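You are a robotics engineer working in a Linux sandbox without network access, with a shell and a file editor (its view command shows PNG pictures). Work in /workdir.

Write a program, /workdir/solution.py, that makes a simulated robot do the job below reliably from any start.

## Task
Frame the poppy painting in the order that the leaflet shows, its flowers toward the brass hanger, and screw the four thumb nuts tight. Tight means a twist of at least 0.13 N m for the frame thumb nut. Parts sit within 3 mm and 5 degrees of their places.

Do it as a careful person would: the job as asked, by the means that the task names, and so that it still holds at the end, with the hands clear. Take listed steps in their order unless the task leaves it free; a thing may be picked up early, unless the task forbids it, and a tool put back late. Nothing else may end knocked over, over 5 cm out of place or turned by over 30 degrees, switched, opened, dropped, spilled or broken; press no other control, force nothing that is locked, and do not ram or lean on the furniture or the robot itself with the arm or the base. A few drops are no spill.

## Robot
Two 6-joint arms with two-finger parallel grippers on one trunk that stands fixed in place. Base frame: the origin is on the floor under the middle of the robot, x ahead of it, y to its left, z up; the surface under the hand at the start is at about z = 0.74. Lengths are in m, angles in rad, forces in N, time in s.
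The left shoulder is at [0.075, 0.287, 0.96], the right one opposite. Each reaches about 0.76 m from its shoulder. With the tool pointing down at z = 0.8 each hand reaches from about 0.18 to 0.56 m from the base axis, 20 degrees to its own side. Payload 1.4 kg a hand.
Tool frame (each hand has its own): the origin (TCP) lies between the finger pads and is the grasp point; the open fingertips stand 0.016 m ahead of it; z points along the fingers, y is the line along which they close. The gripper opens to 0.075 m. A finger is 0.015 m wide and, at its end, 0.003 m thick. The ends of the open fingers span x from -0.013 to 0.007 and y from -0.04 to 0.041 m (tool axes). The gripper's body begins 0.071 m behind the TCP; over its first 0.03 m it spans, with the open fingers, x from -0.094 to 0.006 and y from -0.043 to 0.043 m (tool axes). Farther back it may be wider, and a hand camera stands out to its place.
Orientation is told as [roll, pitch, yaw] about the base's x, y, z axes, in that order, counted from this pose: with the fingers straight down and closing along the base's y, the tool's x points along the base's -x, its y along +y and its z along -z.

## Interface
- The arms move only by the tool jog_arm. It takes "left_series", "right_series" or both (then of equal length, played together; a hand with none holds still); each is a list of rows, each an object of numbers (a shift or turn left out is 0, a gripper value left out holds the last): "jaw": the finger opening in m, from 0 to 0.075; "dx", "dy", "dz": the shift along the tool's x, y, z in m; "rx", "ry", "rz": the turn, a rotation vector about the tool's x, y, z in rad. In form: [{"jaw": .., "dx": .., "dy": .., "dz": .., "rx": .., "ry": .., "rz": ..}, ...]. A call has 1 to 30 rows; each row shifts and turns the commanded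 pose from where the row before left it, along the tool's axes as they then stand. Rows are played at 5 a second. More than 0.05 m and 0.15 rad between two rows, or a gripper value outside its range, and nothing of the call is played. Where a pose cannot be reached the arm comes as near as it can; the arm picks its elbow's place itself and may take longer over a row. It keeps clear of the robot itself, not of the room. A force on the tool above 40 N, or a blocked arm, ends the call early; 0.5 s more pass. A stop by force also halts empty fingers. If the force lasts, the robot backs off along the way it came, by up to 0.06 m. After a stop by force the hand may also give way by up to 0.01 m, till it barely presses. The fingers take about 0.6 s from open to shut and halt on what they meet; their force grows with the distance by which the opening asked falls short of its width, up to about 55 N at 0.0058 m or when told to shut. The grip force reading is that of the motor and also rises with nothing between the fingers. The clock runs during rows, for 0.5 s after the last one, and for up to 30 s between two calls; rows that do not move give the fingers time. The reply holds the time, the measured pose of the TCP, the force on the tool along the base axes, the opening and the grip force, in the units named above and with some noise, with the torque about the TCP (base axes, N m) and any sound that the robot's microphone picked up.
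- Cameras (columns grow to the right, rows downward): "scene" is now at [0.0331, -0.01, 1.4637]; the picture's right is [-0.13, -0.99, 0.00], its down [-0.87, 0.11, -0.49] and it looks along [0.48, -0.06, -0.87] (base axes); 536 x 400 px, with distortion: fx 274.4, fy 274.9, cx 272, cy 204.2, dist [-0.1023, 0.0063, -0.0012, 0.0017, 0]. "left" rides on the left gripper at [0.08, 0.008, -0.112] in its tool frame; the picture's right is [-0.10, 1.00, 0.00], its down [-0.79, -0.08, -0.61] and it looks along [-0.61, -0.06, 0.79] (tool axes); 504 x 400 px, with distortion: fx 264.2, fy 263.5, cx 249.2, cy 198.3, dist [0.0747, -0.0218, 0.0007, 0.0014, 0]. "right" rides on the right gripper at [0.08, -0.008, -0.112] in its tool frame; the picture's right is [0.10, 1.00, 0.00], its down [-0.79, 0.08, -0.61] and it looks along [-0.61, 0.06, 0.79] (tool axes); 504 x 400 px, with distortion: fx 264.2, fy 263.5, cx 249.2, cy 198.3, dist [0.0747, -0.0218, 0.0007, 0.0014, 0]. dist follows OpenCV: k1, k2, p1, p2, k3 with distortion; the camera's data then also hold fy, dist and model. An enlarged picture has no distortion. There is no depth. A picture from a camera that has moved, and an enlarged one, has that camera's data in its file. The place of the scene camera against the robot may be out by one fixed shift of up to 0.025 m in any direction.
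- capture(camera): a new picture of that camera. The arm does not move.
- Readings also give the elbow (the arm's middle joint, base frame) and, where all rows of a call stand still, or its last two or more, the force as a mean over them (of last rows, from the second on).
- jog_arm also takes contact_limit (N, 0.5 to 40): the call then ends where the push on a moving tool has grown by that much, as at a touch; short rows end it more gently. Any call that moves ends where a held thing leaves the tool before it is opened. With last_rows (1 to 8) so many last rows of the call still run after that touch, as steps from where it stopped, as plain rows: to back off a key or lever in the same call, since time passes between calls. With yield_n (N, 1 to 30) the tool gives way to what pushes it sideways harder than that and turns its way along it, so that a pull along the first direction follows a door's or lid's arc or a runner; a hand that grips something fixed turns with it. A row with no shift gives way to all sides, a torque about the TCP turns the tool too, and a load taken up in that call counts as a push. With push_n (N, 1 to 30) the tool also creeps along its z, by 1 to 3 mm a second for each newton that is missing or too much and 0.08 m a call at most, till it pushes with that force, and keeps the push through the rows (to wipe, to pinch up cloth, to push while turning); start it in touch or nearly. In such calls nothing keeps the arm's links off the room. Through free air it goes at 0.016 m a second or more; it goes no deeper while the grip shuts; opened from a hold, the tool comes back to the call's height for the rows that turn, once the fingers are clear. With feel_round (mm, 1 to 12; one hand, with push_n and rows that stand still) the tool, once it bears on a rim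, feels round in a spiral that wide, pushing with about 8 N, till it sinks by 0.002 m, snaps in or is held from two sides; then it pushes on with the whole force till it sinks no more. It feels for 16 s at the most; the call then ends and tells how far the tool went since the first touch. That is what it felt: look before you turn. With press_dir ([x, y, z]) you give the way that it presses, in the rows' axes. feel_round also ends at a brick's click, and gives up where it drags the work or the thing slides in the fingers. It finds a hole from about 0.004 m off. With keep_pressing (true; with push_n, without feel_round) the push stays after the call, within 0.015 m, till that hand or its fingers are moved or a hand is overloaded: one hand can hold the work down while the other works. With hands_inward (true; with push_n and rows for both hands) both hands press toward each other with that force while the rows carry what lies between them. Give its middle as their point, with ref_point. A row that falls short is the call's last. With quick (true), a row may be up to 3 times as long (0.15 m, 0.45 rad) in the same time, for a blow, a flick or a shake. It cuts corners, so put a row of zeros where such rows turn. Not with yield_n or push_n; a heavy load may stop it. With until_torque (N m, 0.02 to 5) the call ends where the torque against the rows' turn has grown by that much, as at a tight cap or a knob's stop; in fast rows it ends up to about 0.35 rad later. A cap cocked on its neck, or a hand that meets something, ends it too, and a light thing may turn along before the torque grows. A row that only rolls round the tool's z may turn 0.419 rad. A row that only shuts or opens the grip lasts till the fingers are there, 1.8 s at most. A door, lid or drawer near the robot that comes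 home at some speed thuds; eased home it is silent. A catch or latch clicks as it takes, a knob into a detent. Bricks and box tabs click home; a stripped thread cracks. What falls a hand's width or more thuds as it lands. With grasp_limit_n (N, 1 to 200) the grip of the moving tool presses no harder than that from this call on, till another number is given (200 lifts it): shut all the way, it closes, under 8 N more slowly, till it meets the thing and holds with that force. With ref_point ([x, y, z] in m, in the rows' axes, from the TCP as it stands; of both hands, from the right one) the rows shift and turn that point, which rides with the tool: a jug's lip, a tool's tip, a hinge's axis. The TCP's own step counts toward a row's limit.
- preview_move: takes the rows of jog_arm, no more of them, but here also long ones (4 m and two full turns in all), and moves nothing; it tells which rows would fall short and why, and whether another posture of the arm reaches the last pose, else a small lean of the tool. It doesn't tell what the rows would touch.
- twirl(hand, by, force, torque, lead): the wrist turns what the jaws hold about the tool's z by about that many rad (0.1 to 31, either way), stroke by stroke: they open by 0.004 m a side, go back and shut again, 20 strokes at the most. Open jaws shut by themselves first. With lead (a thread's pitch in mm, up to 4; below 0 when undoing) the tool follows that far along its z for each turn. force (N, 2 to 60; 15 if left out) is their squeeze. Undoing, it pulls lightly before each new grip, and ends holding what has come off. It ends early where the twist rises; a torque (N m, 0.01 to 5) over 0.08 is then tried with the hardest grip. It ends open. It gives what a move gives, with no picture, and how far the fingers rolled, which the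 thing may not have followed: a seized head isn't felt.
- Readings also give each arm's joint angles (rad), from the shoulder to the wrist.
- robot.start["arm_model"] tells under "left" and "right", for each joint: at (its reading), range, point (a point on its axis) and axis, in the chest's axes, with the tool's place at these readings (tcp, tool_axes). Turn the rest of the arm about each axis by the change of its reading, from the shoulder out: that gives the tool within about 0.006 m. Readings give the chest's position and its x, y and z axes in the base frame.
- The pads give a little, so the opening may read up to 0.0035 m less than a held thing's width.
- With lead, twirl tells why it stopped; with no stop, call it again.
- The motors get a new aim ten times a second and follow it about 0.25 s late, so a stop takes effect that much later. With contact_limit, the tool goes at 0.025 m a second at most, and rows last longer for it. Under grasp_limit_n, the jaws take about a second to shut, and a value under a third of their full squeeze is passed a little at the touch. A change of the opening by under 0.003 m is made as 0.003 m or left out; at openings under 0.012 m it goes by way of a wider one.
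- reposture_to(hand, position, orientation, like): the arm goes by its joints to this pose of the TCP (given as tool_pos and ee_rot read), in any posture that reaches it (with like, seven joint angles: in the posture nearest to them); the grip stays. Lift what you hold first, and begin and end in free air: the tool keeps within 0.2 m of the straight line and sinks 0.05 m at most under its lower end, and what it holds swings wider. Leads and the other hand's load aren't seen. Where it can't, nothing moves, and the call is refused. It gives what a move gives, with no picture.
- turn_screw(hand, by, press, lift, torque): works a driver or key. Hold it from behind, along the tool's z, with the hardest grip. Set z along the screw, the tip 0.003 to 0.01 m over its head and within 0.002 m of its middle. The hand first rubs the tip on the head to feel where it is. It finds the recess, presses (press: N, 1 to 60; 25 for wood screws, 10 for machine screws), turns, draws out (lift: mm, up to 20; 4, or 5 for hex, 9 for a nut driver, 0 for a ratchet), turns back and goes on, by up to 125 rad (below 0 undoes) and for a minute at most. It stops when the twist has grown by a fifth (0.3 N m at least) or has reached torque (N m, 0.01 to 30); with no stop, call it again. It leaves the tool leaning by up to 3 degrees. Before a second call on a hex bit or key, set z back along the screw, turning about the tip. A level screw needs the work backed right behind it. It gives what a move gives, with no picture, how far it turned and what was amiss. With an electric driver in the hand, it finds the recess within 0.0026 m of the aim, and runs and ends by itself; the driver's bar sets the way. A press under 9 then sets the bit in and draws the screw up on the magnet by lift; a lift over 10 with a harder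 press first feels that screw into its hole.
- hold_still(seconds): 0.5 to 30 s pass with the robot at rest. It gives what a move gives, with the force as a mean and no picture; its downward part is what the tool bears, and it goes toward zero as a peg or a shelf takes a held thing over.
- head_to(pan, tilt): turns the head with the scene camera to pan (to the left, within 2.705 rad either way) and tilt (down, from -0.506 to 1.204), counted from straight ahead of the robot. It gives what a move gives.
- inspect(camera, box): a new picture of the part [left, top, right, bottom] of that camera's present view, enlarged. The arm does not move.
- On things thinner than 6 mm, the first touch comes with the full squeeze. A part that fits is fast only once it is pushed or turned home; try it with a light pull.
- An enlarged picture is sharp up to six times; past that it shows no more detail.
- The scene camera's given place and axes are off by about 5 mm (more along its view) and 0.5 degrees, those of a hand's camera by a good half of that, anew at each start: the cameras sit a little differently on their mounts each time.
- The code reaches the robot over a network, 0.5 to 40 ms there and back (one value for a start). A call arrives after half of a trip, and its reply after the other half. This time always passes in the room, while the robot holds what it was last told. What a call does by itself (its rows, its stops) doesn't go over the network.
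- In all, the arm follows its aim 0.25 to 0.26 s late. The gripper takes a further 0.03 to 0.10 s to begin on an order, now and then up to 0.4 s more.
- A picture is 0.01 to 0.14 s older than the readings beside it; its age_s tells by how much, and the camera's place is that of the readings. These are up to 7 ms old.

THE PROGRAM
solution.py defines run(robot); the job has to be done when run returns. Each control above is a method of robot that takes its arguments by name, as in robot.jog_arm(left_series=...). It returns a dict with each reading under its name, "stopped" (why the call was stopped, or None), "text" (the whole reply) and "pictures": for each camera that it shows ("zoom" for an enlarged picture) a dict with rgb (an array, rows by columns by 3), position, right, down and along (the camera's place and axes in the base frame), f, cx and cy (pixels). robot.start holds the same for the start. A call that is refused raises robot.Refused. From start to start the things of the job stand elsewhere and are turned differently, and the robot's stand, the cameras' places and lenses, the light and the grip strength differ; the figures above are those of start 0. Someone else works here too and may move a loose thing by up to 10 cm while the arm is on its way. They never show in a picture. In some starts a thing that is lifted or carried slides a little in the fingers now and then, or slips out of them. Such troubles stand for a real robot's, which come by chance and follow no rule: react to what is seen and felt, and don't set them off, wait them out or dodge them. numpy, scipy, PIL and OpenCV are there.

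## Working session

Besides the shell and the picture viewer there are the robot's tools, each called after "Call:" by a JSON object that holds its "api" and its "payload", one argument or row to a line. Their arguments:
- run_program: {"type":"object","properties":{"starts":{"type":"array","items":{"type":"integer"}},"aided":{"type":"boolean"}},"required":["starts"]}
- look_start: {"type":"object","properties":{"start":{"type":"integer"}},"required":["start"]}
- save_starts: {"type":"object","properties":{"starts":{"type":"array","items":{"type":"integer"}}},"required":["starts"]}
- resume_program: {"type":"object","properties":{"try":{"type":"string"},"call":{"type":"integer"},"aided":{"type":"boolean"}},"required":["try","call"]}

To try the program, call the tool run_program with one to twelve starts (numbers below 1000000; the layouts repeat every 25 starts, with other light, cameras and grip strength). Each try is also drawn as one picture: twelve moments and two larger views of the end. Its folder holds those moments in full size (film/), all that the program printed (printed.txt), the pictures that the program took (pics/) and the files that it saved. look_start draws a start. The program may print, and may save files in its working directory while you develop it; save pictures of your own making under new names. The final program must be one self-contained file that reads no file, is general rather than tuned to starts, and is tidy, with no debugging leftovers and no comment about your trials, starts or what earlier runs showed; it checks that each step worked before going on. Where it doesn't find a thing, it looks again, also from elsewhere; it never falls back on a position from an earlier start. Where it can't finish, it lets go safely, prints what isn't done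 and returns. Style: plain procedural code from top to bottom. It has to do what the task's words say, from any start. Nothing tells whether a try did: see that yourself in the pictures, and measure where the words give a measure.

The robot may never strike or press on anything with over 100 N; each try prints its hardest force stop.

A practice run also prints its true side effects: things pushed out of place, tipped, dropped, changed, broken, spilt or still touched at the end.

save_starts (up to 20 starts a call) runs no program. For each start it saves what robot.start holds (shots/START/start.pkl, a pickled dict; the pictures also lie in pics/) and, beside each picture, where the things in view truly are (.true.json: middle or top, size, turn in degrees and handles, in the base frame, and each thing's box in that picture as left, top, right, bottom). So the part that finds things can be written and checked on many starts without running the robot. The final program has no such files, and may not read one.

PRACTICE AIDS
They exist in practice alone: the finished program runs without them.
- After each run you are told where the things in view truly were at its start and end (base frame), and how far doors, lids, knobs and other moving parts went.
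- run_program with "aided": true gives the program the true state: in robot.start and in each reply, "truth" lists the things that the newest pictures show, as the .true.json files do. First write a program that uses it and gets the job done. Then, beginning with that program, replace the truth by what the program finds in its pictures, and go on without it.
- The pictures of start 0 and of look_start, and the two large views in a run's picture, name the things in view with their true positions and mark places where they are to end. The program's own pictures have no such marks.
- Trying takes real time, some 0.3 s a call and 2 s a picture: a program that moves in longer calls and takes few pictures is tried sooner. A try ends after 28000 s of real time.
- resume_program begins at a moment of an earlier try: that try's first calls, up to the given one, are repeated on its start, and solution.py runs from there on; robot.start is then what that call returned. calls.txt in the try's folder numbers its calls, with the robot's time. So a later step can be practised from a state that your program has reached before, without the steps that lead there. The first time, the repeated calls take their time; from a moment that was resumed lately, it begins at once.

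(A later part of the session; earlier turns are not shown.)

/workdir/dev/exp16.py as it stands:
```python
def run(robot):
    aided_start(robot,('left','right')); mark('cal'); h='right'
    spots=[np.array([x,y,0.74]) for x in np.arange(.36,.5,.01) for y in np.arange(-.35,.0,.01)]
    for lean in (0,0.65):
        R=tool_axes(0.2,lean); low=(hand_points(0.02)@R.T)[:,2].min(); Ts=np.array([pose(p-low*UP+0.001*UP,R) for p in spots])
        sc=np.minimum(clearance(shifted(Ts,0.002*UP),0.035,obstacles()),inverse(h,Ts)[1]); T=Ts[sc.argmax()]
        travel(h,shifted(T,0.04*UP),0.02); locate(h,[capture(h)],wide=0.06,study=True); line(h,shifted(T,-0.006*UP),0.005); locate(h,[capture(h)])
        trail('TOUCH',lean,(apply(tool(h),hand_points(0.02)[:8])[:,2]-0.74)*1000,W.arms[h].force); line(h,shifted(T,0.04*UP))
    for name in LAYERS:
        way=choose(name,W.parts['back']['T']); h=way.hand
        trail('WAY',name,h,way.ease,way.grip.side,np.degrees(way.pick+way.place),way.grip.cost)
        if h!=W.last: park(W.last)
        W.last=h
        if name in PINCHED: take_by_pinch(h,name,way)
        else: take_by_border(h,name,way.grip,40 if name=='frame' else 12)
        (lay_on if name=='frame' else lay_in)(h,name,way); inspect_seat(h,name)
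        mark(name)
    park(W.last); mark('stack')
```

```bash
cd /workdir/dev && ls -la && wc -l geo.py kin.py vis.py ctl.py plan.py act.py lay.py trail.py aided.py exp16.py && cat mk.sh geo.py kin.py
```

```text
total 232
drwxr-xr-x 2 agent agent  4096 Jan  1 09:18 .
drwxr-xr-x 8 agent agent  4096 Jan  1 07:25 ..
-rw-r--r-- 1 agent agent  3765 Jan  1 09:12 act.py
-rw-r--r-- 1 agent agent  4865 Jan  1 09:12 aided.py
-rw-r--r-- 1 agent agent 14549 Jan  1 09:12 ctl.py
-rw-r--r-- 1 agent agent  1164 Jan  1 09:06 dbg.py
-rw-r--r-- 1 agent agent  1899 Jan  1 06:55 exp1.py
-rw-r--r-- 1 agent agent  1601 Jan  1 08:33 exp10.py
-rw-r--r-- 1 agent agent  1179 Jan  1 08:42 exp11.py
-rw-r--r-- 1 agent agent  1210 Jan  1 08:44 exp12.py
-rw-r--r-- 1 agent agent  2439 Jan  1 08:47 exp13.py
-rw-r--r-- 1 agent agent   605 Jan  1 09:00 exp14.py
-rw-r--r-- 1 agent agent   912 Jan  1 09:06 exp15.py
-rw-r--r-- 1 agent agent  1200 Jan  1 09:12 exp16.py
-rw-r--r-- 1 agent agent  1369 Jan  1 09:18 exp17.py
-rw-r--r-- 1 agent agent   820 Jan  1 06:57 exp2.py
-rw-r--r-- 1 agent agent  2474 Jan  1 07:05 exp3.py
-rw-r--r-- 1 agent agent  1265 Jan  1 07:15 exp4.py
-rw-r--r-- 1 agent agent   545 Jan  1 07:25 exp5.py
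-rw-r--r-- 1 agent agent  2171 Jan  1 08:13 exp6.py
-rw-r--r-- 1 agent agent   496 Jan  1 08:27 exp7.py
-rw-r--r-- 1 agent agent  2232 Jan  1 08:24 exp8.py
-rw-r--r-- 1 agent agent  1463 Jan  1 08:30 exp9.py
-rw-r--r-- 1 agent agent  1711 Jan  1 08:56 geo.py
-rw-r--r-- 1 agent agent  2983 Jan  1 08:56 kin.py
-rw-r--r-- 1 agent agent  8272 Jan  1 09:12 lay.py
-rw-r--r-- 1 agent agent   409 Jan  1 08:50 layouts.py
-rw-r--r-- 1 agent agent  3115 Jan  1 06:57 lib0.py
-rwxr-xr-x 1 agent agent   118 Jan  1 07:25 mk.sh
-rw-r--r-- 1 agent agent  2444 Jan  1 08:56 p1.py
-rw-r--r-- 1 agent agent  8848 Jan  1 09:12 plan.py
-rw-r--r-- 1 agent agent   762 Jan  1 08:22 show.py
-rw-r--r-- 1 agent agent   591 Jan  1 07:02 t1.py
-rw-r--r-- 1 agent agent  2031 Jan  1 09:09 t10.py
-rw-r--r-- 1 agent agent   547 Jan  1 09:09 t11.py
-rw-r--r-- 1 agent agent  4135 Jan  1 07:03 t2.py
-rw-r--r-- 1 agent agent  3004 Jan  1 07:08 t3.py
-rw-r--r-- 1 agent agent  1435 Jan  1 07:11 t4.py
-rw-r--r-- 1 agent agent   768 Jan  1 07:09 t5.py
-rw-r--r-- 1 agent agent   960 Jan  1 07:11 t6.py
-rw-r--r-- 1 agent agent  1848 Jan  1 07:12 t7.py
-rw-r--r-- 1 agent agent  1507 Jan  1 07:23 t8.py
-rw-r--r-- 1 agent agent   751 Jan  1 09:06 t9.py
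-rw-r--r-- 1 agent agent  3289 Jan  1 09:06 trail.py
-rw-r--r-- 1 agent agent  1524 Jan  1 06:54 util.py
-rw-r--r-- 1 agent agent 16088 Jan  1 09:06 vis.py
   85 geo.py
   75 kin.py
  324 vis.py
  330 ctl.py
  173 plan.py
   81 act.py
  173 lay.py
   52 trail.py
   71 aided.py
   18 exp16.py
 1382 total
#!/bin/bash
cd /workdir/dev; for f in "$@"; do cat $f.py; done > ../solution.py; python3 -m py_compile ../solution.py
import itertools
from types import SimpleNamespace

import cv2
import numpy as np
from scipy.optimize import least_squares
from scipy.spatial.transform import Rotation

# ---------------------------------------------------------------- geometry

UP = np.array([0.0, 0.0, 1.0])
DOWN = np.diag([-1.0, 1.0, -1.0])
TABLE = 0.74
norm = np.linalg.norm


def turn(vector):
    return Rotation.from_rotvec(np.array(vector, float)).as_matrix()


def turn_of(R):
    return Rotation.from_matrix(R).as_rotvec()


def rx(a):
    return turn([a, 0, 0])


def ry(a):
    return turn([0, a, 0])


def rz(a):
    return turn([0, 0, a])


def wrap(a, period=2 * np.pi):
    return (a + period / 2) % period - period / 2


def pose(p=(0, 0, 0), R=np.eye(3)):
    T = np.zeros(np.broadcast_shapes(np.shape(p)[:-1], np.shape(R)[:-2]) + (4, 4))
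    T[..., :3, :3], T[..., :3, 3], T[..., 3, 3] = R, p, 1
    return T


def inv(T):
    return np.linalg.inv(T)


def apply(T, X):
    return np.asarray(X, float) @ T[:3, :3].T + T[:3, 3]


def shifted(T, d):
    return pose(T[..., :3, 3] + d, T[..., :3, :3])


def about(point, R, d=0.0):
    """The motion that turns by R about a point and shifts by d."""
    point = np.asarray(point, float)
    return pose(point - R @ point + d, R)


def gap(A, B):
    """Shift and turn, in base axes, that lead from pose A to pose B."""
    return np.r_[B[:3, 3] - A[:3, 3], turn_of(B[:3, :3] @ A[:3, :3].T)]


def blend(A, B, s):
    d = gap(A, B) * s
    return pose(A[:3, 3] + d[:3], turn(d[3:]) @ A[:3, :3])


def yaw_of(T):
    return np.arctan2(T[1, 0], T[0, 0])


def tilt_of(T):
    return np.arccos(np.clip(T[2, 2], -1, 1))


def flat(x, y, z, yaw):
    return pose([x, y, z], rz(yaw))


# ---------------------------------------------------------------- the arms

SIDE = {'left': 1.0, 'right': -1.0}
LIMITS = np.array([[-2.583, 3.019], [-1.535, 2.059], [0.035, 3.054], [-1.535, 1.535], [0.035, 3.106], [-2.059, 2.059]])
UPPER, FORE, FORE_BEND = 0.264, np.hypot(0.06, 0.245), np.arctan2(0.06, 0.245)
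WRIST_TO_TCP = np.array([0.044, 0.0, 0.1663])


def shoulder(hand):
    return np.array([0.06, 0.3 * SIDE[hand], 0.96])


def spin(axis, a):
    """Turns about one of the axes, for an angle or an array of angles."""
    i, j = (axis + 1) % 3, (axis + 2) % 3
    R = np.zeros(np.shape(a) + (3, 3))
    R[..., axis, axis] = 1
    R[..., i, i] = R[..., j, j] = np.cos(a)
    R[..., j, i] = np.sin(a)
    R[..., i, j] = -R[..., j, i]
    return R


def chain(hand, q):
    """The tool's pose, and a point and the axis of each joint."""
    m = -SIDE[hand]
    R = spin(2, m * q[0])
    points, axes = [shoulder(hand)], [m * UP]
    p = points[0] + 0.02 * R[:, 0]
    for angle, link in zip(q[1:4], ([0, 0, UPPER], [-0.06, 0, 0.245], [0, 0, 0.074])):
        points.append(p)
        axes.append(R[:, 1])
        R = R @ spin(1, angle)
        p = p + R @ link
    axes.append(m * R[:, 0])
    R = R @ spin(0, m * (q[4] - np.pi / 2)) @ spin(2, m * q[5])
    return pose(p + R @ WRIST_TO_TCP, R), np.array(points + [p, p]), np.array(axes + [m * R[:, 2]])


def forward(hand, q):
    return chain(hand, q)[0]


def jacobian(hand, q):
    T, points, axes = chain(hand, q)
    return np.vstack([np.cross(axes, T[:3, 3] - points).T, axes.T])


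def inverse(hand, T):
    """Joint angles for one or many tool poses, and how far they stay from the limits (below 0: out of reach)."""
    m = -SIDE[hand]
    x, y, z = np.moveaxis(T[..., :3, 3] - T[..., :3, :3] @ WRIST_TO_TCP - shoulder(hand), -1, 0)
    swing = np.arctan2(y, x)
    L = spin(2, -swing) @ T[..., :3, :3]
    side = np.arccos(np.clip(m * L[..., 1, 2], -1, 1))
    pitch = np.arctan2(L[..., 0, 2], L[..., 2, 2]) % (2 * np.pi)
    rest = spin(0, m * (np.pi / 2 - side)) @ spin(1, -pitch) @ L
    u, w = np.hypot(x, y) - 0.02 - 0.074 * np.sin(pitch), z - 0.074 * np.cos(pitch)
    d = np.hypot(u, w)
    elbow = np.arccos(np.clip((d * d - UPPER ** 2 - FORE ** 2) / (2 * UPPER * FORE), -1, 1))
    lean = np.arctan2(u, w) - np.arctan2(FORE * np.sin(elbow), UPPER + FORE * np.cos(elbow))
    q = np.stack([m * swing, lean, elbow + FORE_BEND, pitch - lean - elbow - FORE_BEND, side,
                  m * np.arctan2(rest[..., 1, 0], rest[..., 0, 0])], -1)
    return q, np.minimum(np.minimum(q - LIMITS[:, 0], LIMITS[:, 1] - q).min(-1), 10 * (UPPER + FORE - d))


def tool_axes(heading, lean, roll=0.0):
    """Fingers that lean from straight down toward a heading; with no roll they close on a level line."""
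    return spin(2, heading) @ spin(1, -lean) @ DOWN @ spin(2, roll)


def read_pose(reply, hand):
    return pose(reply[hand + '_tool_pos'], Rotation.from_euler('xyz', reply[hand + '_ee_rot']).as_matrix() @ DOWN)
```

```bash
cd /workdir/dev && cat vis.py
```

```text
# ---------------------------------------------------------------- the parts
# Each part has x along its long side and its origin in the middle of its underside.

COLOURS = {
    'table': (165, 148, 104), 'board': (152, 112, 58), 'walnut': (88, 54, 37), 'red': (170, 48, 40),
    'cream': (205, 197, 165), 'gilt': (188, 138, 28), 'rail': (175, 130, 80), 'brass': (172, 122, 28),
    'glass': (88, 132, 102), 'hole': (45, 32, 14), 'unsure': (165, 148, 104)}
PAINT = {name: i for i, name in enumerate(COLOURS)}
LOG_COLOUR = np.log(np.array(list(COLOURS.values()), float))

SHEET_X, SHEET_Y = 0.075, 0.055
FRAME_X, FRAME_Y, FRAME_H = 0.096, 0.076, 0.012
WINDOW_X, WINDOW_Y = 0.068, 0.048
FLOOR_H, WALL_H, WALL_W, GAP_X, GAP_Y = 0.008, 0.023, 0.02, 0.022, 0.019
STUD_X, STUD_Y, STUD_R, STUD_H = 0.085, 0.065, 0.0025, 0.045
REST_H = 0.014
NUT_R, NUT_H, COLLAR_H, HOLE_R = 0.0107, 0.013, 0.003, 0.0029
BORDER = {'red': (0.021, 0.020), 'cream': (0.017, 0.016), 'gilt': (0.011, 0.011)}
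THICK = {'painting': 0.003, 'red': 0.003, 'cream': 0.003, 'gilt': 0.003, 'pane': 0.002}
CORNERS = [(1, 1), (-1, 1), (-1, -1), (1, -1)]


def block(x0, x1, y0, y1, z0, z1, top, side=None):
    return [min(x0, x1), min(y0, y1), z0, max(x0, x1), max(y0, y1), z1, PAINT[top], PAINT[side or top]]


def ring(a, b, c, d, h, top, side=None):
    return ([block(-a, a, s * d, s * b, 0, h, top, side) for s in (1, -1)]
            + [block(s * c, s * a, -d, d, 0, h, top, side) for s in (1, -1)])


def shape_of(kind):
    """Blocks and upright rods (x, y, radius, foot, top, paint) that make up a part."""
    blocks, rods = [], []
    if kind == 'back':
        blocks = [block(-FRAME_X, FRAME_X, -FRAME_Y, FRAME_Y, 0, FLOOR_H, 'board', 'unsure'),
                  block(-0.012, 0.012, FRAME_Y, FRAME_Y + 0.024, 0, 0.002, 'unsure')]
        for i, j in CORNERS:
            blocks.append(block(i * GAP_X, i * FRAME_X, j * (FRAME_Y - WALL_W), j * FRAME_Y, FLOOR_H, WALL_H, 'walnut'))
            blocks.append(block(i * (FRAME_X - WALL_W), i * FRAME_X, j * GAP_Y, j * FRAME_Y, FLOOR_H, WALL_H, 'walnut'))
            rods.append([i * STUD_X, j * STUD_Y, STUD_R, WALL_H, STUD_H - 0.0018, PAINT['brass']])
    elif kind == 'frame':
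        blocks = ring(FRAME_X, FRAME_Y, WINDOW_X, WINDOW_Y, FRAME_H, 'walnut')
    elif kind == 'painting':
        blocks = [block(-SHEET_X, SHEET_X, -SHEET_Y, SHEET_Y, 0, THICK[kind], 'cream', 'table')]
    elif kind == 'pane':
        blocks = ring(SHEET_X, SHEET_Y, SHEET_X - 0.0015, SHEET_Y - 0.0015, THICK[kind], 'glass')
    elif kind in BORDER:
        blocks = ring(SHEET_X, SHEET_Y, SHEET_X - BORDER[kind][0], SHEET_Y - BORDER[kind][1], THICK[kind], kind,
                      'table')
    elif kind == 'rest':
        blocks = [block(s * 0.027, s * 0.043, -0.053, 0.053, 0, REST_H, 'rail') for s in (1, -1)]
        blocks.append(block(-0.027, 0.027, -0.008, 0.008, 0, 0.006, 'rail'))
    elif kind == 'nut':
        rods = [[0, 0, NUT_R, COLLAR_H, NUT_H, PAINT['brass']], [0, 0, 0.0075, 0, COLLAR_H, PAINT['unsure']]]
    return np.array(blocks).reshape(-1, 8), np.array(rods).reshape(-1, 6)


def part(kind, T):
    blocks, rods = shape_of(kind)
    return {'kind': kind, 'T': T, 'blocks': blocks, 'rods': rods}


# ---------------------------------------------------------------- pictures

def view_of(picture):
    """A picture with its camera's pose as a matrix."""
    axes = np.column_stack([picture['right'], picture['down'], picture['along']])
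    return {'rgb': np.asarray(picture['rgb'], np.float32), 'T': pose(picture['position'], turn(turn_of(axes))),
            'f': np.array([picture['f'], picture.get('fy', picture['f'])]),
            'c': np.array([picture['cx'], picture['cy']]) - PIXEL_MIDDLE, 'dist': picture.get('dist'), 'blind': None}


PIXEL_MIDDLE = 0.0
GAMMA = 2.2


def bend(view, xy):
    if view['dist'] is None:
        return xy
    k1, k2, p1, p2, k3 = view['dist']
    x, y = xy[..., 0], xy[..., 1]
    r = np.minimum(x * x + y * y, 2.2)
    s = 1 + k1 * r + k2 * r * r + k3 * r ** 3
    return np.stack([x * s + 2 * p1 * x * y + p2 * (r + 2 * x * x), y * s + p1 * (r + 2 * y * y) + 2 * p2 * x * y], -1)


def project(view, X):
    d = apply(inv(view['T']), X)
    return bend(view, d[..., :2] / np.maximum(d[..., 2:], 1e-3)) * view['f'] + view['c']


def rays(view, uv):
    seen = (np.asarray(uv, float) - view['c']) / view['f']
    xy = seen
    for _ in range(0 if view['dist'] is None else 10):
        xy = xy + seen - bend(view, xy)
    d = np.concatenate([xy, np.ones_like(xy[..., :1])], -1) @ view['T'][:3, :3].T
    return d / norm(d, axis=-1, keepdims=True)


def on_level(view, uv, z):
    d, eye = rays(view, uv), view['T'][:3, 3]
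    return eye + d * ((z - eye[2]) / d[..., 2:])


def in_view(view, uv, margin=0):
    size = np.array(view['rgb'].shape[1::-1])
    return ((uv >= margin) & (uv <= size - 1 - margin)).all(-1)


def sample(image, uv):
    maps = np.asarray(uv, np.float32).reshape(uv.shape[0], -1, 2)
    out = cv2.remap(image, maps, None, cv2.INTER_LINEAR, borderMode=cv2.BORDER_REPLICATE)
    return out.reshape(uv.shape[:-1] + image.shape[2:])


def trace(things, eye, d):
    """Distance and paint of the first surface along each ray."""
    far = np.where(d[:, 2] < -1e-6, (TABLE - eye[2]) / np.minimum(d[:, 2], -1e-6), 9.0)
    paint = np.full(len(d), PAINT['table'])
    for thing in things:
        o, v = apply(inv(thing['T']), eye), d @ thing['T'][:3, :3] + 1e-12
        for b in thing['blocks']:
            t0, t1 = (b[:3] - o) / v, (b[3:6] - o) / v
            enter = np.minimum(t0, t1)
            t = enter.max(1)
            hit = (t <= np.maximum(t0, t1).min(1)) & (t > 0) & (t < far)
            far = np.where(hit, t, far)
            paint = np.where(hit, np.where(enter.argmax(1) == 2, b[6], b[7]), paint)
        for x, y, r, z0, z1, colour in thing['rods']:
            a, e = (v[:, :2] ** 2).sum(1), o[:2] - [x, y]
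            mid = -(v[:, :2] @ e) / a
            square = mid ** 2 - (e @ e - r * r) / a
            half = np.sqrt(np.maximum(square, 0))
            t0, t1 = (z0 - o[2]) / v[:, 2], (z1 - o[2]) / v[:, 2]
            t = np.maximum(mid - half, np.minimum(t0, t1))
            hit = (square > 0) & (t <= np.minimum(mid + half, np.maximum(t0, t1))) & (t > 0) & (t < far)
            far, paint = np.where(hit, t, far), np.where(hit, colour, paint)
    return far, paint.astype(int)


def edge_points(thing, eye, step):
    """Points on all edges of a part, and the edges' directions, in the part's own axes."""
    points, along = [], []

    def line(a, b):
        n = max(1, int(norm(b - a) / step))
        points.append(a + (b - a) * ((np.arange(n) + 0.5) / n)[:, None])
        along.append(np.tile((b - a) / norm(b - a), (n, 1)))

    for b in thing['blocks']:
        for k in range(3):
            if b[3 + k] - b[k] < 0.004:
                continue
            for i in (0, 3):
                for j in (0, 3):
                    a = b[:3].copy()
                    a[(k + 1) % 3], a[(k + 2) % 3] = b[(k + 1) % 3 + i], b[(k + 2) % 3 + j]
                    line(a, a + np.eye(3)[k] * (b[3 + k] - b[k]))
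    o = apply(inv(thing['T']), eye)
    for x, y, r, z0, z1, _ in thing['rods']:
        a = np.linspace(0, 2 * np.pi, max(12, int(4 * np.pi * r / step)), endpoint=False)
        for z in (z0, z1) if z1 - z0 > 0.001 else (z1,):
            points.append(np.column_stack([x + r * np.cos(a), y + r * np.sin(a), z + 0 * a]))
            along.append(np.column_stack([-np.sin(a), np.cos(a), 0 * a]))
        reach = np.hypot(o[0] - x, o[1] - y)
        if z1 - z0 > 0.001 and reach > r:
            for s in (1, -1):
                a = np.arctan2(o[1] - y, o[0] - x) + s * np.arccos(r / reach)
                foot = np.array([x + r * np.cos(a), y + r * np.sin(a), z0])
                line(foot, foot + UP * (z1 - z0))
    return np.vstack(points), np.vstack(along)


def outline(view, movers, others, spacing=5.0):
    """The visible edges between unlike colours: points, picture normals and expected colour steps."""
    eye = view['T'][:3, 3]
    X, tangent = [], []
    for thing in movers:
        step = spacing * max(norm(thing['T'][:3, 3] - eye), 0.1) / view['f'][0]
        points, along = edge_points(thing, eye, max(step, 0.0008))
        X.append(apply(thing['T'], points))
        tangent.append(along @ thing['T'][:3, :3].T)
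    X, tangent = np.vstack(X), np.vstack(tangent)
    uv = project(view, X)
    t = project(view, X + 1e-4 * tangent) - uv
    depth = (X - eye) @ view['T'][:3, 2]
    keep = in_view(view, uv, -25) & (depth > 0.03) & (norm(t, axis=1) * depth > 0.3e-4 * view['f'][0])
    X, uv, t, depth = X[keep], uv[keep], t[keep], depth[keep]
    n = t[:, ::-1] * [1, -1] / norm(t, axis=1, keepdims=True)
    things, distance = movers + others, norm(X - eye, axis=1)
    far0, paint0 = trace(things, eye, rays(view, uv - 0.15 * n))
    far1, paint1 = trace(things, eye, rays(view, uv + 0.15 * n))
    step = LOG_COLOUR[paint1] - LOG_COLOUR[paint0]
    keep = (np.abs(np.minimum(far0, far1) - distance) < 0.001 + depth / view['f'][0]) & (norm(step, axis=1) > 0.3)
    keep &= (paint0 != PAINT['unsure']) & (paint1 != PAINT['unsure'])
    return X[keep], n[keep], step[keep]


def likeness(change, step):
    """How well changes of log colour match the expected steps. Shadows count little at coloured edges."""
    hue = norm(step - step.mean(-1, keepdims=True), axis=-1, keepdims=True)
    drop = np.where(hue > 0.6 * np.abs(step.sum(-1, keepdims=True)) / 3 ** 0.5, 0.85, 0.0)
    step, change = step - drop * step.mean(-1, keepdims=True), change - drop * change.mean(-1, keepdims=True)
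    size = norm(step, axis=-1)
    signal = (change * step).sum(-1) / size
    stray = np.sqrt(np.maximum((change ** 2).sum(-1) - signal ** 2, 0))
    return np.clip((signal - stray) / np.minimum(size, 1.0), 0, None)


def find_edges(view, X, n, step, reach):
    """Offset of the best matching edge from each point, its strength, and whether the point can be seen."""
    offsets = np.arange(-reach - 3, reach + 4)
    line = project(view, X)[:, None] + offsets[:, None] * n[:, None]
    side = n[:, None, ::-1] * [1, -1]
    colour = sum(sample(view['rgb'], line + k * side) for k in (-1, 0, 1)) / 3 + 4
    usable = in_view(view, line, 1)
    if view['blind'] is not None:
        usable &= sample(view['blind'], line) < 0.1
    usable = usable[:, 5:-1] & usable[:, 1:-5] & usable[:, 3:-3]
    wide = likeness(np.log(colour[:, 5:-1] / colour[:, 1:-5]), step[:, None]) * usable
    narrow = likeness(np.log(colour[:, 4:-2] / colour[:, 2:-4]), step[:, None])
    offsets = offsets[3:-3]
    best = (np.minimum(wide, 0.8) * np.sqrt(narrow) * np.exp(-0.7 * (offsets / reach) ** 2)).argmax(1)
    rows = np.arange(len(X))
    light = (colour[rows[:, None], best[:, None] + np.arange(7)] / 100) ** GAMMA
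    rise = np.diff(light, axis=1)
    whole = rise[:, 1:5].sum(1)
    weights = np.maximum(np.einsum('nkc,nc->nk', rise, whole), 0) * [0.3, 1, 1, 1, 1, 0.3]
    weights = (weights / (weights.max(1, keepdims=True) + 1e-12)) ** 2 + 1e-9
    found = offsets[best] + weights @ (np.arange(6) - 2.5) / weights.sum(1)
    return found, wide[rows, best], usable[:, reach]


def pixel_slopes(view, X, n):
    """How each point's picture moves along its normal when the point shifts."""
    uv = project(view, X)
    return np.column_stack([((project(view, X + 1e-5 * e) - uv) * n).sum(1) / 1e-5 for e in np.eye(3)])


def align(views, movers, others, pivot, spread, reaches=(8, 5, 3, 2, 2)):
    """The rigid motion about a pivot that lays the movers' outline on the pictures.

    spread gives how far each of the six parts of the motion may be expected to go. Returns the motion,
    the share of the outline that was found, the number of points found and the motion's covariance.
    """
    prior = np.diag(1 / np.asarray(spread, float) ** 2) if np.ndim(spread) == 1 else np.linalg.inv(spread)
    x, share, count, information = np.zeros(6), 0.0, 0, prior
    for reach in reaches:
        motion = about(pivot, turn(x[3:]), x[:3])
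        moved = [dict(thing, T=motion @ thing['T']) for thing in movers]
        J, offset, weight, seen, scale = [], [], [], [], []
        for view in views:
            X, n, step = outline(view, moved, others)
            if len(X):
                found, strength, usable = find_edges(view, X, n, step, reach)
                g = pixel_slopes(view, X, n)
                J.append(np.hstack([g, np.cross(X - pivot - x[:3], g)]))
                offset.append(found)
                weight.append(np.minimum(strength, 0.7) / 0.7 * (strength > 0.2))
                seen.append(usable)
                scale.append(np.full(len(X), max(1.0, view['f'][0] / 900)))
        if not J:
            break
        J, offset, weight, seen, scale = map(np.concatenate, (J, offset, weight, seen, scale))
        dx = np.zeros(6)
        for width in (reach, 0.6 * reach, 0.4 * reach, 0.3 * reach, 0.3 * reach):
            w = weight / (1 + ((offset - J @ dx) / (width * scale)) ** 2) ** 2 / scale ** 2
            information = J.T @ (J * w[:, None]) + prior
            dx = np.linalg.solve(information, J.T @ (w * offset) - prior @ x)
        good = (weight > 0) & (np.abs(offset - J @ dx) < 0.9 * scale)
        share, count = (good & seen).sum() / max(seen.sum(), 1), int(good.sum())
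        x = np.r_[x[:3] + dx[:3], turn_of(turn(dx[3:]) @ turn(x[3:]))]
    return about(pivot, turn(x[3:]), x[:3]), share, count, np.linalg.inv(information)


def best_motion(view, movers, others, pivot, motions, blur):
    """Out of many rigid motions (rows of shift and turn), the one whose outline fits the picture best."""
    X, n, step = outline(view, movers, others)
    if len(X) < 8:
        return np.eye(4), 0.0
    pick = np.unique(np.linspace(0, len(X) - 1, 220).astype(int))
    X, n, step = X[pick] - pivot, n[pick], step[pick]
    image = np.log(cv2.GaussianBlur(view['rgb'], (0, 0), blur / 2) + 4)
    scores = []
    for chunk in np.array_split(motions, len(motions) // 1500 + 1):
        R = Rotation.from_rotvec(chunk[:, 3:]).as_matrix()
        uv = project(view, X @ R.transpose(0, 2, 1) + pivot + chunk[:, None, :3])
        change = sample(image, uv + blur * n) - sample(image, uv - blur * n)
        strength = np.minimum(likeness(change, step) / 0.7, 1) * in_view(view, uv)
        if view['blind'] is not None:
            strength *= sample(view['blind'], uv + blur * n) + sample(view['blind'], uv - blur * n) < 0.5
        scores.append(strength.mean(1))
    scores = np.concatenate(scores)
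    best = motions[scores.argmax()]
    return about(pivot, turn(best[3:]), best[:3]), scores.max()


def lattice(*spans):
    """All combinations of six (extent, step) ranges."""
    axes = [np.arange(-int(extent / step), int(extent / step) + 1) * step for extent, step in spans]
    return np.stack(np.meshgrid(*axes, indexing='ij'), -1).reshape(-1, len(spans))



def find_disc(view, T, radius, reach):
    """The middle of a disc that differs from what lies round it, sought in the level plane of T, and its contrast."""
    step, half = radius / 14, int((reach + 1.5 * radius) / radius * 14)
    a, b = np.meshgrid(*[np.arange(-half, half + 1) * step] * 2)
    image = np.log(sample(view['rgb'], project(view, apply(T, np.stack([a, b, 0 * a], -1)))) + 6)
    i, j = np.meshgrid(*[np.arange(-18, 19)] * 2)
    r, sector = np.hypot(i, j) - 14, (np.arctan2(j, i) % (2 * np.pi) / (np.pi / 4)).astype(int)
    band = -r * np.exp(-r * r / 3.0)
    steps = []
    for k in range(8):
        inside, outside = np.maximum(band, 0) * (sector == k), np.maximum(-band, 0) * (sector == k)
        steps.append(norm(cv2.filter2D(image, -1, inside / inside.sum() - outside / outside.sum()), axis=2))
    score = np.sqrt(steps).mean(0) ** 2 * (np.hypot(a, b) <= reach)
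    peak = np.maximum(score - 0.85 * score.max(), 0)
    k = np.unravel_index(score.argmax(), score.shape)
    peak *= np.hypot(a - a[k], b - b[k]) < 4 * step
    return apply(T, [(peak * a).sum() / peak.sum(), (peak * b).sum() / peak.sum(), 0]), score.max()
```

```bash
cd /workdir/dev && cat ctl.py
```

```text
# ---------------------------------------------------------------- where the hands truly are
# The readings come from the motors. Each arm's joint offsets, sag and the shift of its base are learnt
# from what its camera sees of the parts.

W = SimpleNamespace(robot=None, arms={}, parts={}, scene=None, last='right')
PLAY = np.radians(0.2)
LAG = np.radians([0.33, 0.75, 0.55, 0.35, 0.42, 0.35])
RUN_UP = np.array([0.022, 0.014, 0.018, 0.018, 0.018, 0.018])
MODEL_MEAN = np.r_[np.zeros(6), 0.002, 0.002, 0.003, 0.003, np.zeros(5), PLAY]
MODEL_SPREAD = np.r_[0.01, 0.02, 0.02, 0.05, 0.04, 0.05, 0.001, 0.002, 0.01, 0.01, 0.015, 0.015, 0.008, 0.005, 0.005, 0.001]
FINGERTIP = np.array([0.004, 0.0022, 0.0168])
OPEN = 0.075


def new_arm(reply, hand):
    q = np.delete(reply[hand + '_joint angles'], 2)
    camera = inv(read_pose(reply, hand)) @ view_of(reply['pictures'][hand])['T']
    return SimpleNamespace(q=q, aim=q.copy(), goal=q.copy(), way=np.zeros(6), bias=np.zeros(6), slack=0.0, jaw=OPEN,
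                           force=np.zeros(3), model=MODEL_MEAN.copy(), notes=[], fix=np.eye(4), camera=camera, load=None)


def note_readings(reply):
    for hand, arm in W.arms.items():
        q = np.delete(reply[hand + '_joint angles'], 2)
        J = jacobian(hand, q) * np.array([1, 1, 1, 0.3, 0.3, 0.3])[:, None]
        miss = gap(forward(hand, q), read_pose(reply, hand)) * [1, 1, 1, 0.3, 0.3, 0.3]
        q = q + np.linalg.solve(J.T @ J + 0.003 * np.eye(6), J.T @ miss)
        arm.slack = np.clip(arm.slack - (q[0] - arm.q[0]) / PLAY, -1, 1)
        arm.q, arm.jaw = q, reply[hand + '_gripper_width']
        arm.force = np.array(reply[hand + '_contact_force'])
    return reply


def joint_errors(hand, q, slack, model):
    T, points, axes = chain(hand, q)
    weights = [((points[1] + points[2]) / 2, 12, 1), ((points[2] + points[3]) / 2, 10, 2), (points[4], 7, 3),
               (apply(T, [-0.03, 0, -0.1]), 7, 4)]
    torque = np.zeros(6)
    for place, weight, last in weights:
        arms = place - points[:last + 1]
        torque[:last + 1] += weight * (arms[:, 0] * axes[:last + 1, 1] - arms[:, 1] * axes[:last + 1, 0])
    return model[:6] + np.r_[model[15] * slack, model[6:10] * torque[1:5], 0]


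def base_error(hand, model):
    return about(shoulder(hand), turn([model[13], model[14], 0]), model[10:13])


def modelled(hand, q, slack, model):
    return base_error(hand, model) @ forward(hand, q + joint_errors(hand, q, slack, model))


def tool(hand):
    """The best knowledge of the tool's true pose."""
    arm = W.arms[hand]
    return arm.fix @ modelled(hand, arm.q, arm.slack, arm.model)


def joints_for(hand, T, slack=0.0):
    """The readings at which the tool truly has this pose, and their margin to the limits."""
    arm = W.arms[hand]
    true, margin = inverse(hand, inv(arm.fix @ base_error(hand, arm.model)) @ T)
    q = true - joint_errors(hand, true - arm.model[:6], slack, arm.model)
    return q, min(margin, (q - LIMITS[:, 0]).min(), (LIMITS[:, 1] - q).min(), 0.5 * (q[2] - FORE_BEND - 0.05))


def learn(hand, seen, covariance):
    """Take in a sighting of the tool's true pose, with its covariance about the TCP."""
    arm = W.arms[hand]
    floor = np.diag(np.array([0.0007] * 3 + [0.002] * 3) ** 2)
    note = (arm.q.copy(), arm.slack, seen, np.linalg.cholesky(np.linalg.inv(covariance + floor)).T)
    if len(arm.notes) < 24:
        arm.notes.append(note)

        def misses(x):
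            model = MODEL_MEAN + x * MODEL_SPREAD
            return np.concatenate([x] + [w @ gap(modelled(hand, q, slack, model), T) for q, slack, T, w in arm.notes])

        fit = least_squares(misses, (arm.model - MODEL_MEAN) / MODEL_SPREAD, loss='soft_l1', f_scale=2.5, max_nfev=4)
        arm.model = MODEL_MEAN + fit.x * MODEL_SPREAD


# ---------------------------------------------------------------- looking with the hands

def finger_mask(view, T, jaw):
    """The part of a hand camera's picture that the gripper covers."""
    mask = np.zeros(view['rgb'].shape[:2], np.uint8)
    solids = [[[x, y, z] for x in (0.008, -0.09) for y in (-0.062, 0.062) for z in (-0.066, -0.1)]]
    for s in (1, -1):
        slices = [(0.0185, -0.005, 0.004), (-0.01, -0.018, 0.0115), (-0.05, -0.05, 0.03), (-0.071, -0.085, 0.03)]
        rings = [[[x, s * (jaw / 2 + y), z] for x in (back, 0.006) for y in (-0.001, thick)] for z, back, thick in slices]
        solids += [a + b for a, b in zip(rings, rings[1:])]
    for solid in solids:
        corners = np.clip(project(view, apply(T, solid)), -4000, 4000)
        cv2.fillConvexPoly(mask, cv2.convexHull(corners.astype(np.int32)), 1)
    return cv2.dilate(mask, np.ones((3, 3))).astype(np.float32)


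def hand_view(hand, picture):
    arm, T = W.arms[hand], tool(hand)
    view = dict(view_of(picture), T=T @ arm.camera)
    view['blind'] = finger_mask(view, T, arm.jaw)
    return view


def capture(hand):
    return hand_view(hand, W.robot.capture(camera=hand)['pictures'][hand])


def enlarge(camera, view, points, margin=0.1):
    """An enlarged picture of the part of a camera's whole view that holds the points."""
    uv, size = project(view, points), np.array(view['rgb'].shape[1::-1])
    low, high = np.clip(uv.min(0), 0, size), np.clip(uv.max(0), 0, size)
    half = size * np.clip(((high - low) / size).max() * (0.5 + margin), 1 / 12, 0.5)
    middle = np.clip((low + high) / 2, half, size - half)
    box = [int(a) for a in np.r_[middle - half, middle + half]]
    picture = W.robot.inspect(camera=camera, box=box)['pictures']['zoom']
    return dict(view_of(picture), T=view['T']) if camera == 'scene' else hand_view(camera, picture)


def find_fingertips(hand, views):
    """Correct the camera's place on the hand by where the open fingertips stand in its pictures."""
    arm = W.arms[hand]
    view = dict(views[0], T=arm.camera, rgb=np.max([v['rgb'] for v in views], 0))
    across, along = np.meshgrid(np.arange(0.024, 0.056, 0.0002), np.arange(0.034, -0.014, -0.0002))
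    A, b = np.eye(3) * 0.005, np.zeros(3)
    for s in (1, -1):
        plane = np.stack([np.full_like(across, FINGERTIP[0]), s * across, along], -1)
        light = sample(view['rgb'], project(view, plane))[..., 0] ** GAMMA
        dark = np.percentile(light, 4)
        limit = dark + 0.15 * (np.median(light) - dark)
        for _ in range(2):
            labels = cv2.connectedComponents((light < limit).astype(np.uint8))[1]
            finger = labels == np.bincount(labels[-1][labels[-1] > 0], minlength=1).argmax()
            top = np.nonzero(finger.any(1))[0].min()
            middle = across[top:top + 12][finger[top:top + 12]].mean()
            beyond = np.hypot(across - middle, along - along[top, 0] - 0.003) < 0.0015
            limit = (dark + light[beyond].mean()) / 2 if beyond.any() else limit
        seen = np.array([FINGERTIP[0], s * middle, along[top, 0]])
        miss = FINGERTIP * [1, s, 1] + [0, s * arm.jaw / 2, 0] - seen
        ray = (seen - arm.camera[:3, 3]) / norm(seen - arm.camera[:3, 3])
        A, b = A + np.eye(3) - np.outer(ray, ray), b + miss - ray * (ray @ miss)
    shift = np.linalg.solve(A, b)
    trail('tips', hand, shift * 1000)
    if norm(shift) < 0.012:
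        arm.camera = shifted(arm.camera, shift)
    return norm(shift) < 0.012


def scenery(but=()):
    return [thing for name, thing in W.parts.items() if name not in but]


def carry_loads():
    for hand, arm in W.arms.items():
        if arm.load:
            W.parts[arm.load[0]]['T'] = tool(hand) @ arm.load[1]


def locate(hand, views, names=None, wide=0.0, study=False):
    """Find the hand's true pose from the named parts in its pictures. Returns whether they were seen."""
    arm = W.arms[hand]
    carry_loads()
    held = [a.load[0] for a in W.arms.values() if a.load]
    names = [n for n in names or W.parts if n not in held and W.parts[n]['kind'] != 'rest']
    movers, others = [W.parts[n] for n in names], scenery(names)
    T = tool(hand)
    views = [dict(view, T=T @ arm.camera) for view in views]
    eye = views[0]['T']

    def shift_hand(motion):
        for view in views:
            view['T'] = inv(motion) @ view['T']
        if arm.load:
            W.parts[arm.load[0]]['T'] = inv(motion) @ W.parts[arm.load[0]]['T']
        return inv(motion) @ T

    if wide:
        turns = lattice((0, 1), (0, 1), (0, 1), (wide, 0.013), (wide, 0.013), (wide * 0.8, 0.03))
        turns[:, 3:] = turns[:, 3:] @ eye[:3, :3].T
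        T = shift_hand(best_motion(views[0], movers, others, eye[:3, 3], turns, 3)[0])
        motion = align(views[:1], movers, others, T[:3, 3], [0.02] * 3 + [0.05] * 3, (14, 10, 6))[0]
        T = shift_hand(motion)
    spread = [0.003] * 3 + ([0.02] * 3 if wide else [0.006] * 3)
    if len(views) > 1:
        T = shift_hand(align(views[:1], movers, others, T[:3, 3], spread, (7, 4))[0])
    motion, share, count, covariance = align(views, movers, others, T[:3, 3], spread, (7, 4, 3, 2))
    T = shift_hand(motion)
    seen = share > 0.5 and count > 30
    trail('locate', hand, share=share, count=count, off=gap(tool(hand), T) * 1000, views=views, things=(movers, others))
    if seen:
        if study:
            learn(hand, T, covariance)
        arm.fix = T @ inv(modelled(hand, arm.q, arm.slack, arm.model))
    carry_loads()
    return seen


# ---------------------------------------------------------------- moving

def row_between(A, B):
    D = inv(A) @ B
    return dict(zip(('dx', 'dy', 'dz', 'rx', 'ry', 'rz'), np.r_[D[:3, 3], turn_of(D[:3, :3])].tolist()))


def play(hand, aims, jaw=None, **options):
    """Send the arm through joint aims, one row each. Returns why it was stopped, or None."""
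    arm = W.arms[hand]
    for first in range(0, len(aims), 30):
        chunk = [arm.aim] + list(aims[first:first + 30])
        poses = [forward(hand, q) for q in chunk]
        rows = [row_between(a, b) for a, b in zip(poses, poses[1:])]
        if jaw is not None:
            for row, width in zip(rows, np.broadcast_to(jaw, len(aims))[first:]):
                row['jaw'] = float(width)
        reply = note_readings(W.robot.jog_arm(**{hand + '_series': rows}, **options))
        arm.aim = chunk[-1]
        if reply['stopped']:
            trail('stopped', hand, why=reply['stopped'])
            forget_aim(hand)
            break
    carry_loads()
    return reply['stopped']


def forget_aim(hand):
    arm = W.arms[hand]
    arm.aim, arm.goal, arm.way, arm.bias = arm.q.copy(), arm.q.copy(), np.zeros(6), np.zeros(6)


def follow(hand, path, jaw=None, **options):
    """Lead the joints along a path of readings, each aimed ahead by what its friction holds it back."""
    arm = W.arms[hand]
    aims, mark = [], arm.goal.copy()
    longest = np.array([0.045, 0.135]) * (2.9 if options.get('quick') else 1)
    for q in path:
        moving = (q - mark) * arm.way > 0
        moving |= np.abs(q - mark) > 0.003
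        arm.way, mark = np.where(moving, np.sign(q - mark), arm.way), np.where(moving, q, mark)
        aim, last = mark + arm.bias + LAG * arm.way, aims[-1] if aims else arm.aim
        step = gap(forward(hand, last), forward(hand, aim))
        count = int((norm(step.reshape(2, 3), axis=1) / longest).max()) + 1
        aims += [last + (aim - last) * (k + 1) / count for k in range(count)]
    arm.goal = mark
    if np.ndim(jaw):
        jaw = np.interp(np.linspace(0, 1, len(aims)), np.linspace(0, 1, len(jaw)), jaw)
    return play(hand, aims, jaw, **options)


def take_up_miss(hand, share=1.0):
    """In free air, what the joints fell short by is added to their later aims."""
    arm = W.arms[hand]
    arm.bias = np.clip(arm.bias + share * (arm.goal - arm.q), -0.04, 0.04)
    arm.goal = arm.aim - arm.bias - LAG * arm.way


def intended(hand):
    arm = W.arms[hand]
    return arm.fix @ modelled(hand, arm.goal, arm.slack, arm.model)


def through(hand, poses, jaw=None, **options):
    """Move the tool through true poses, one row each."""
    arm = W.arms[hand]
    path, slack, last = [], arm.slack, arm.goal
    for T in poses:
        q = joints_for(hand, T, slack)[0]
        if abs(q[0] - last[0]) > 0.003:
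            slack, last = -np.sign(q[0] - last[0]), q
            q = joints_for(hand, T, slack)[0]
        path.append(q)
    return follow(hand, path, jaw, **options)


def steps(A, B, step):
    d = gap(A, B)
    count = int(max(norm(d[:3]) / step, norm(d[3:]) / (4 * step))) + 1
    return [blend(A, B, (k + 1) / count) for k in range(count)]


def line(hand, T, step=0.02, jaw=None, **options):
    """Move the tool straight to a true pose."""
    return through(hand, steps(intended(hand), T, step), jaw, **options)


def run_in(hand, T, back, jaw=None):
    """Draw back and come to a pose so that every joint arrives sliding, which makes the arrival repeatable."""
    arm = W.arms[hand]
    stroke = joints_for(hand, T)[0] - joints_for(hand, shifted(T, back))[0]
    way = np.where(np.abs(stroke) > 0.002, np.sign(stroke), 1.0)
    q = joints_for(hand, T, -way[0])[0]
    run_up = np.maximum(RUN_UP - np.abs(stroke), 0) * way
    start = q - 1.2 * stroke - run_up
    path = [start, start] + [q - stroke - s * run_up for s in (0.6, 0.3, 0.0)]
    return follow(hand, path + [q - s * stroke for s in (0.7, 0.4, 0.15, 0.0)], jaw)


def miss_of(hand, T, point):
    now = tool(hand)
    return np.r_[apply(T, point) - apply(now, point), gap(now, T)[3:]]


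def settle(hand, T, back=0.012 * UP, near=0.0008, point=(0, 0, 0), angle=0.01, tries=4):
    """Run in to a pose again and again, until a point of the tool has truly come within near of its goal."""
    for attempt in range(tries):
        if run_in(hand, T, back):
            return False
        miss = miss_of(hand, T, point)
        take_up_miss(hand, 0.8)
        trail('settle', hand, attempt, miss * 1000)
        if norm(miss[:3] * [1, 1, 0.6]) < near and norm(miss[3:]) < angle:
            return True
    return False


def set_jaw(hand, width, rows=2, **options):
    return play(hand, [W.arms[hand].aim] * rows, width, **options)


def swing(hand, q, jaw=None, pace=0.035):
    """Go to these readings by the joints."""
    arm = W.arms[hand]
    poses = [forward(hand, arm.goal + (q - arm.goal) * s) for s in np.linspace(0, 1, 9)]
    length = sum(max(norm(gap(a, b)[:3]), 0.33 * norm(gap(a, b)[3:])) for a, b in zip(poses, poses[1:]))
    count = int(length / pace) + 2
    ease = np.arange(1, count + 1) / count
    stop = follow(hand, [arm.goal + (q - arm.goal) * s for s in 0.6 * ease + 0.4 * ease ** 2 * (3 - 2 * ease)], jaw)
    take_up_miss(hand, 0.6)
    return stop
```

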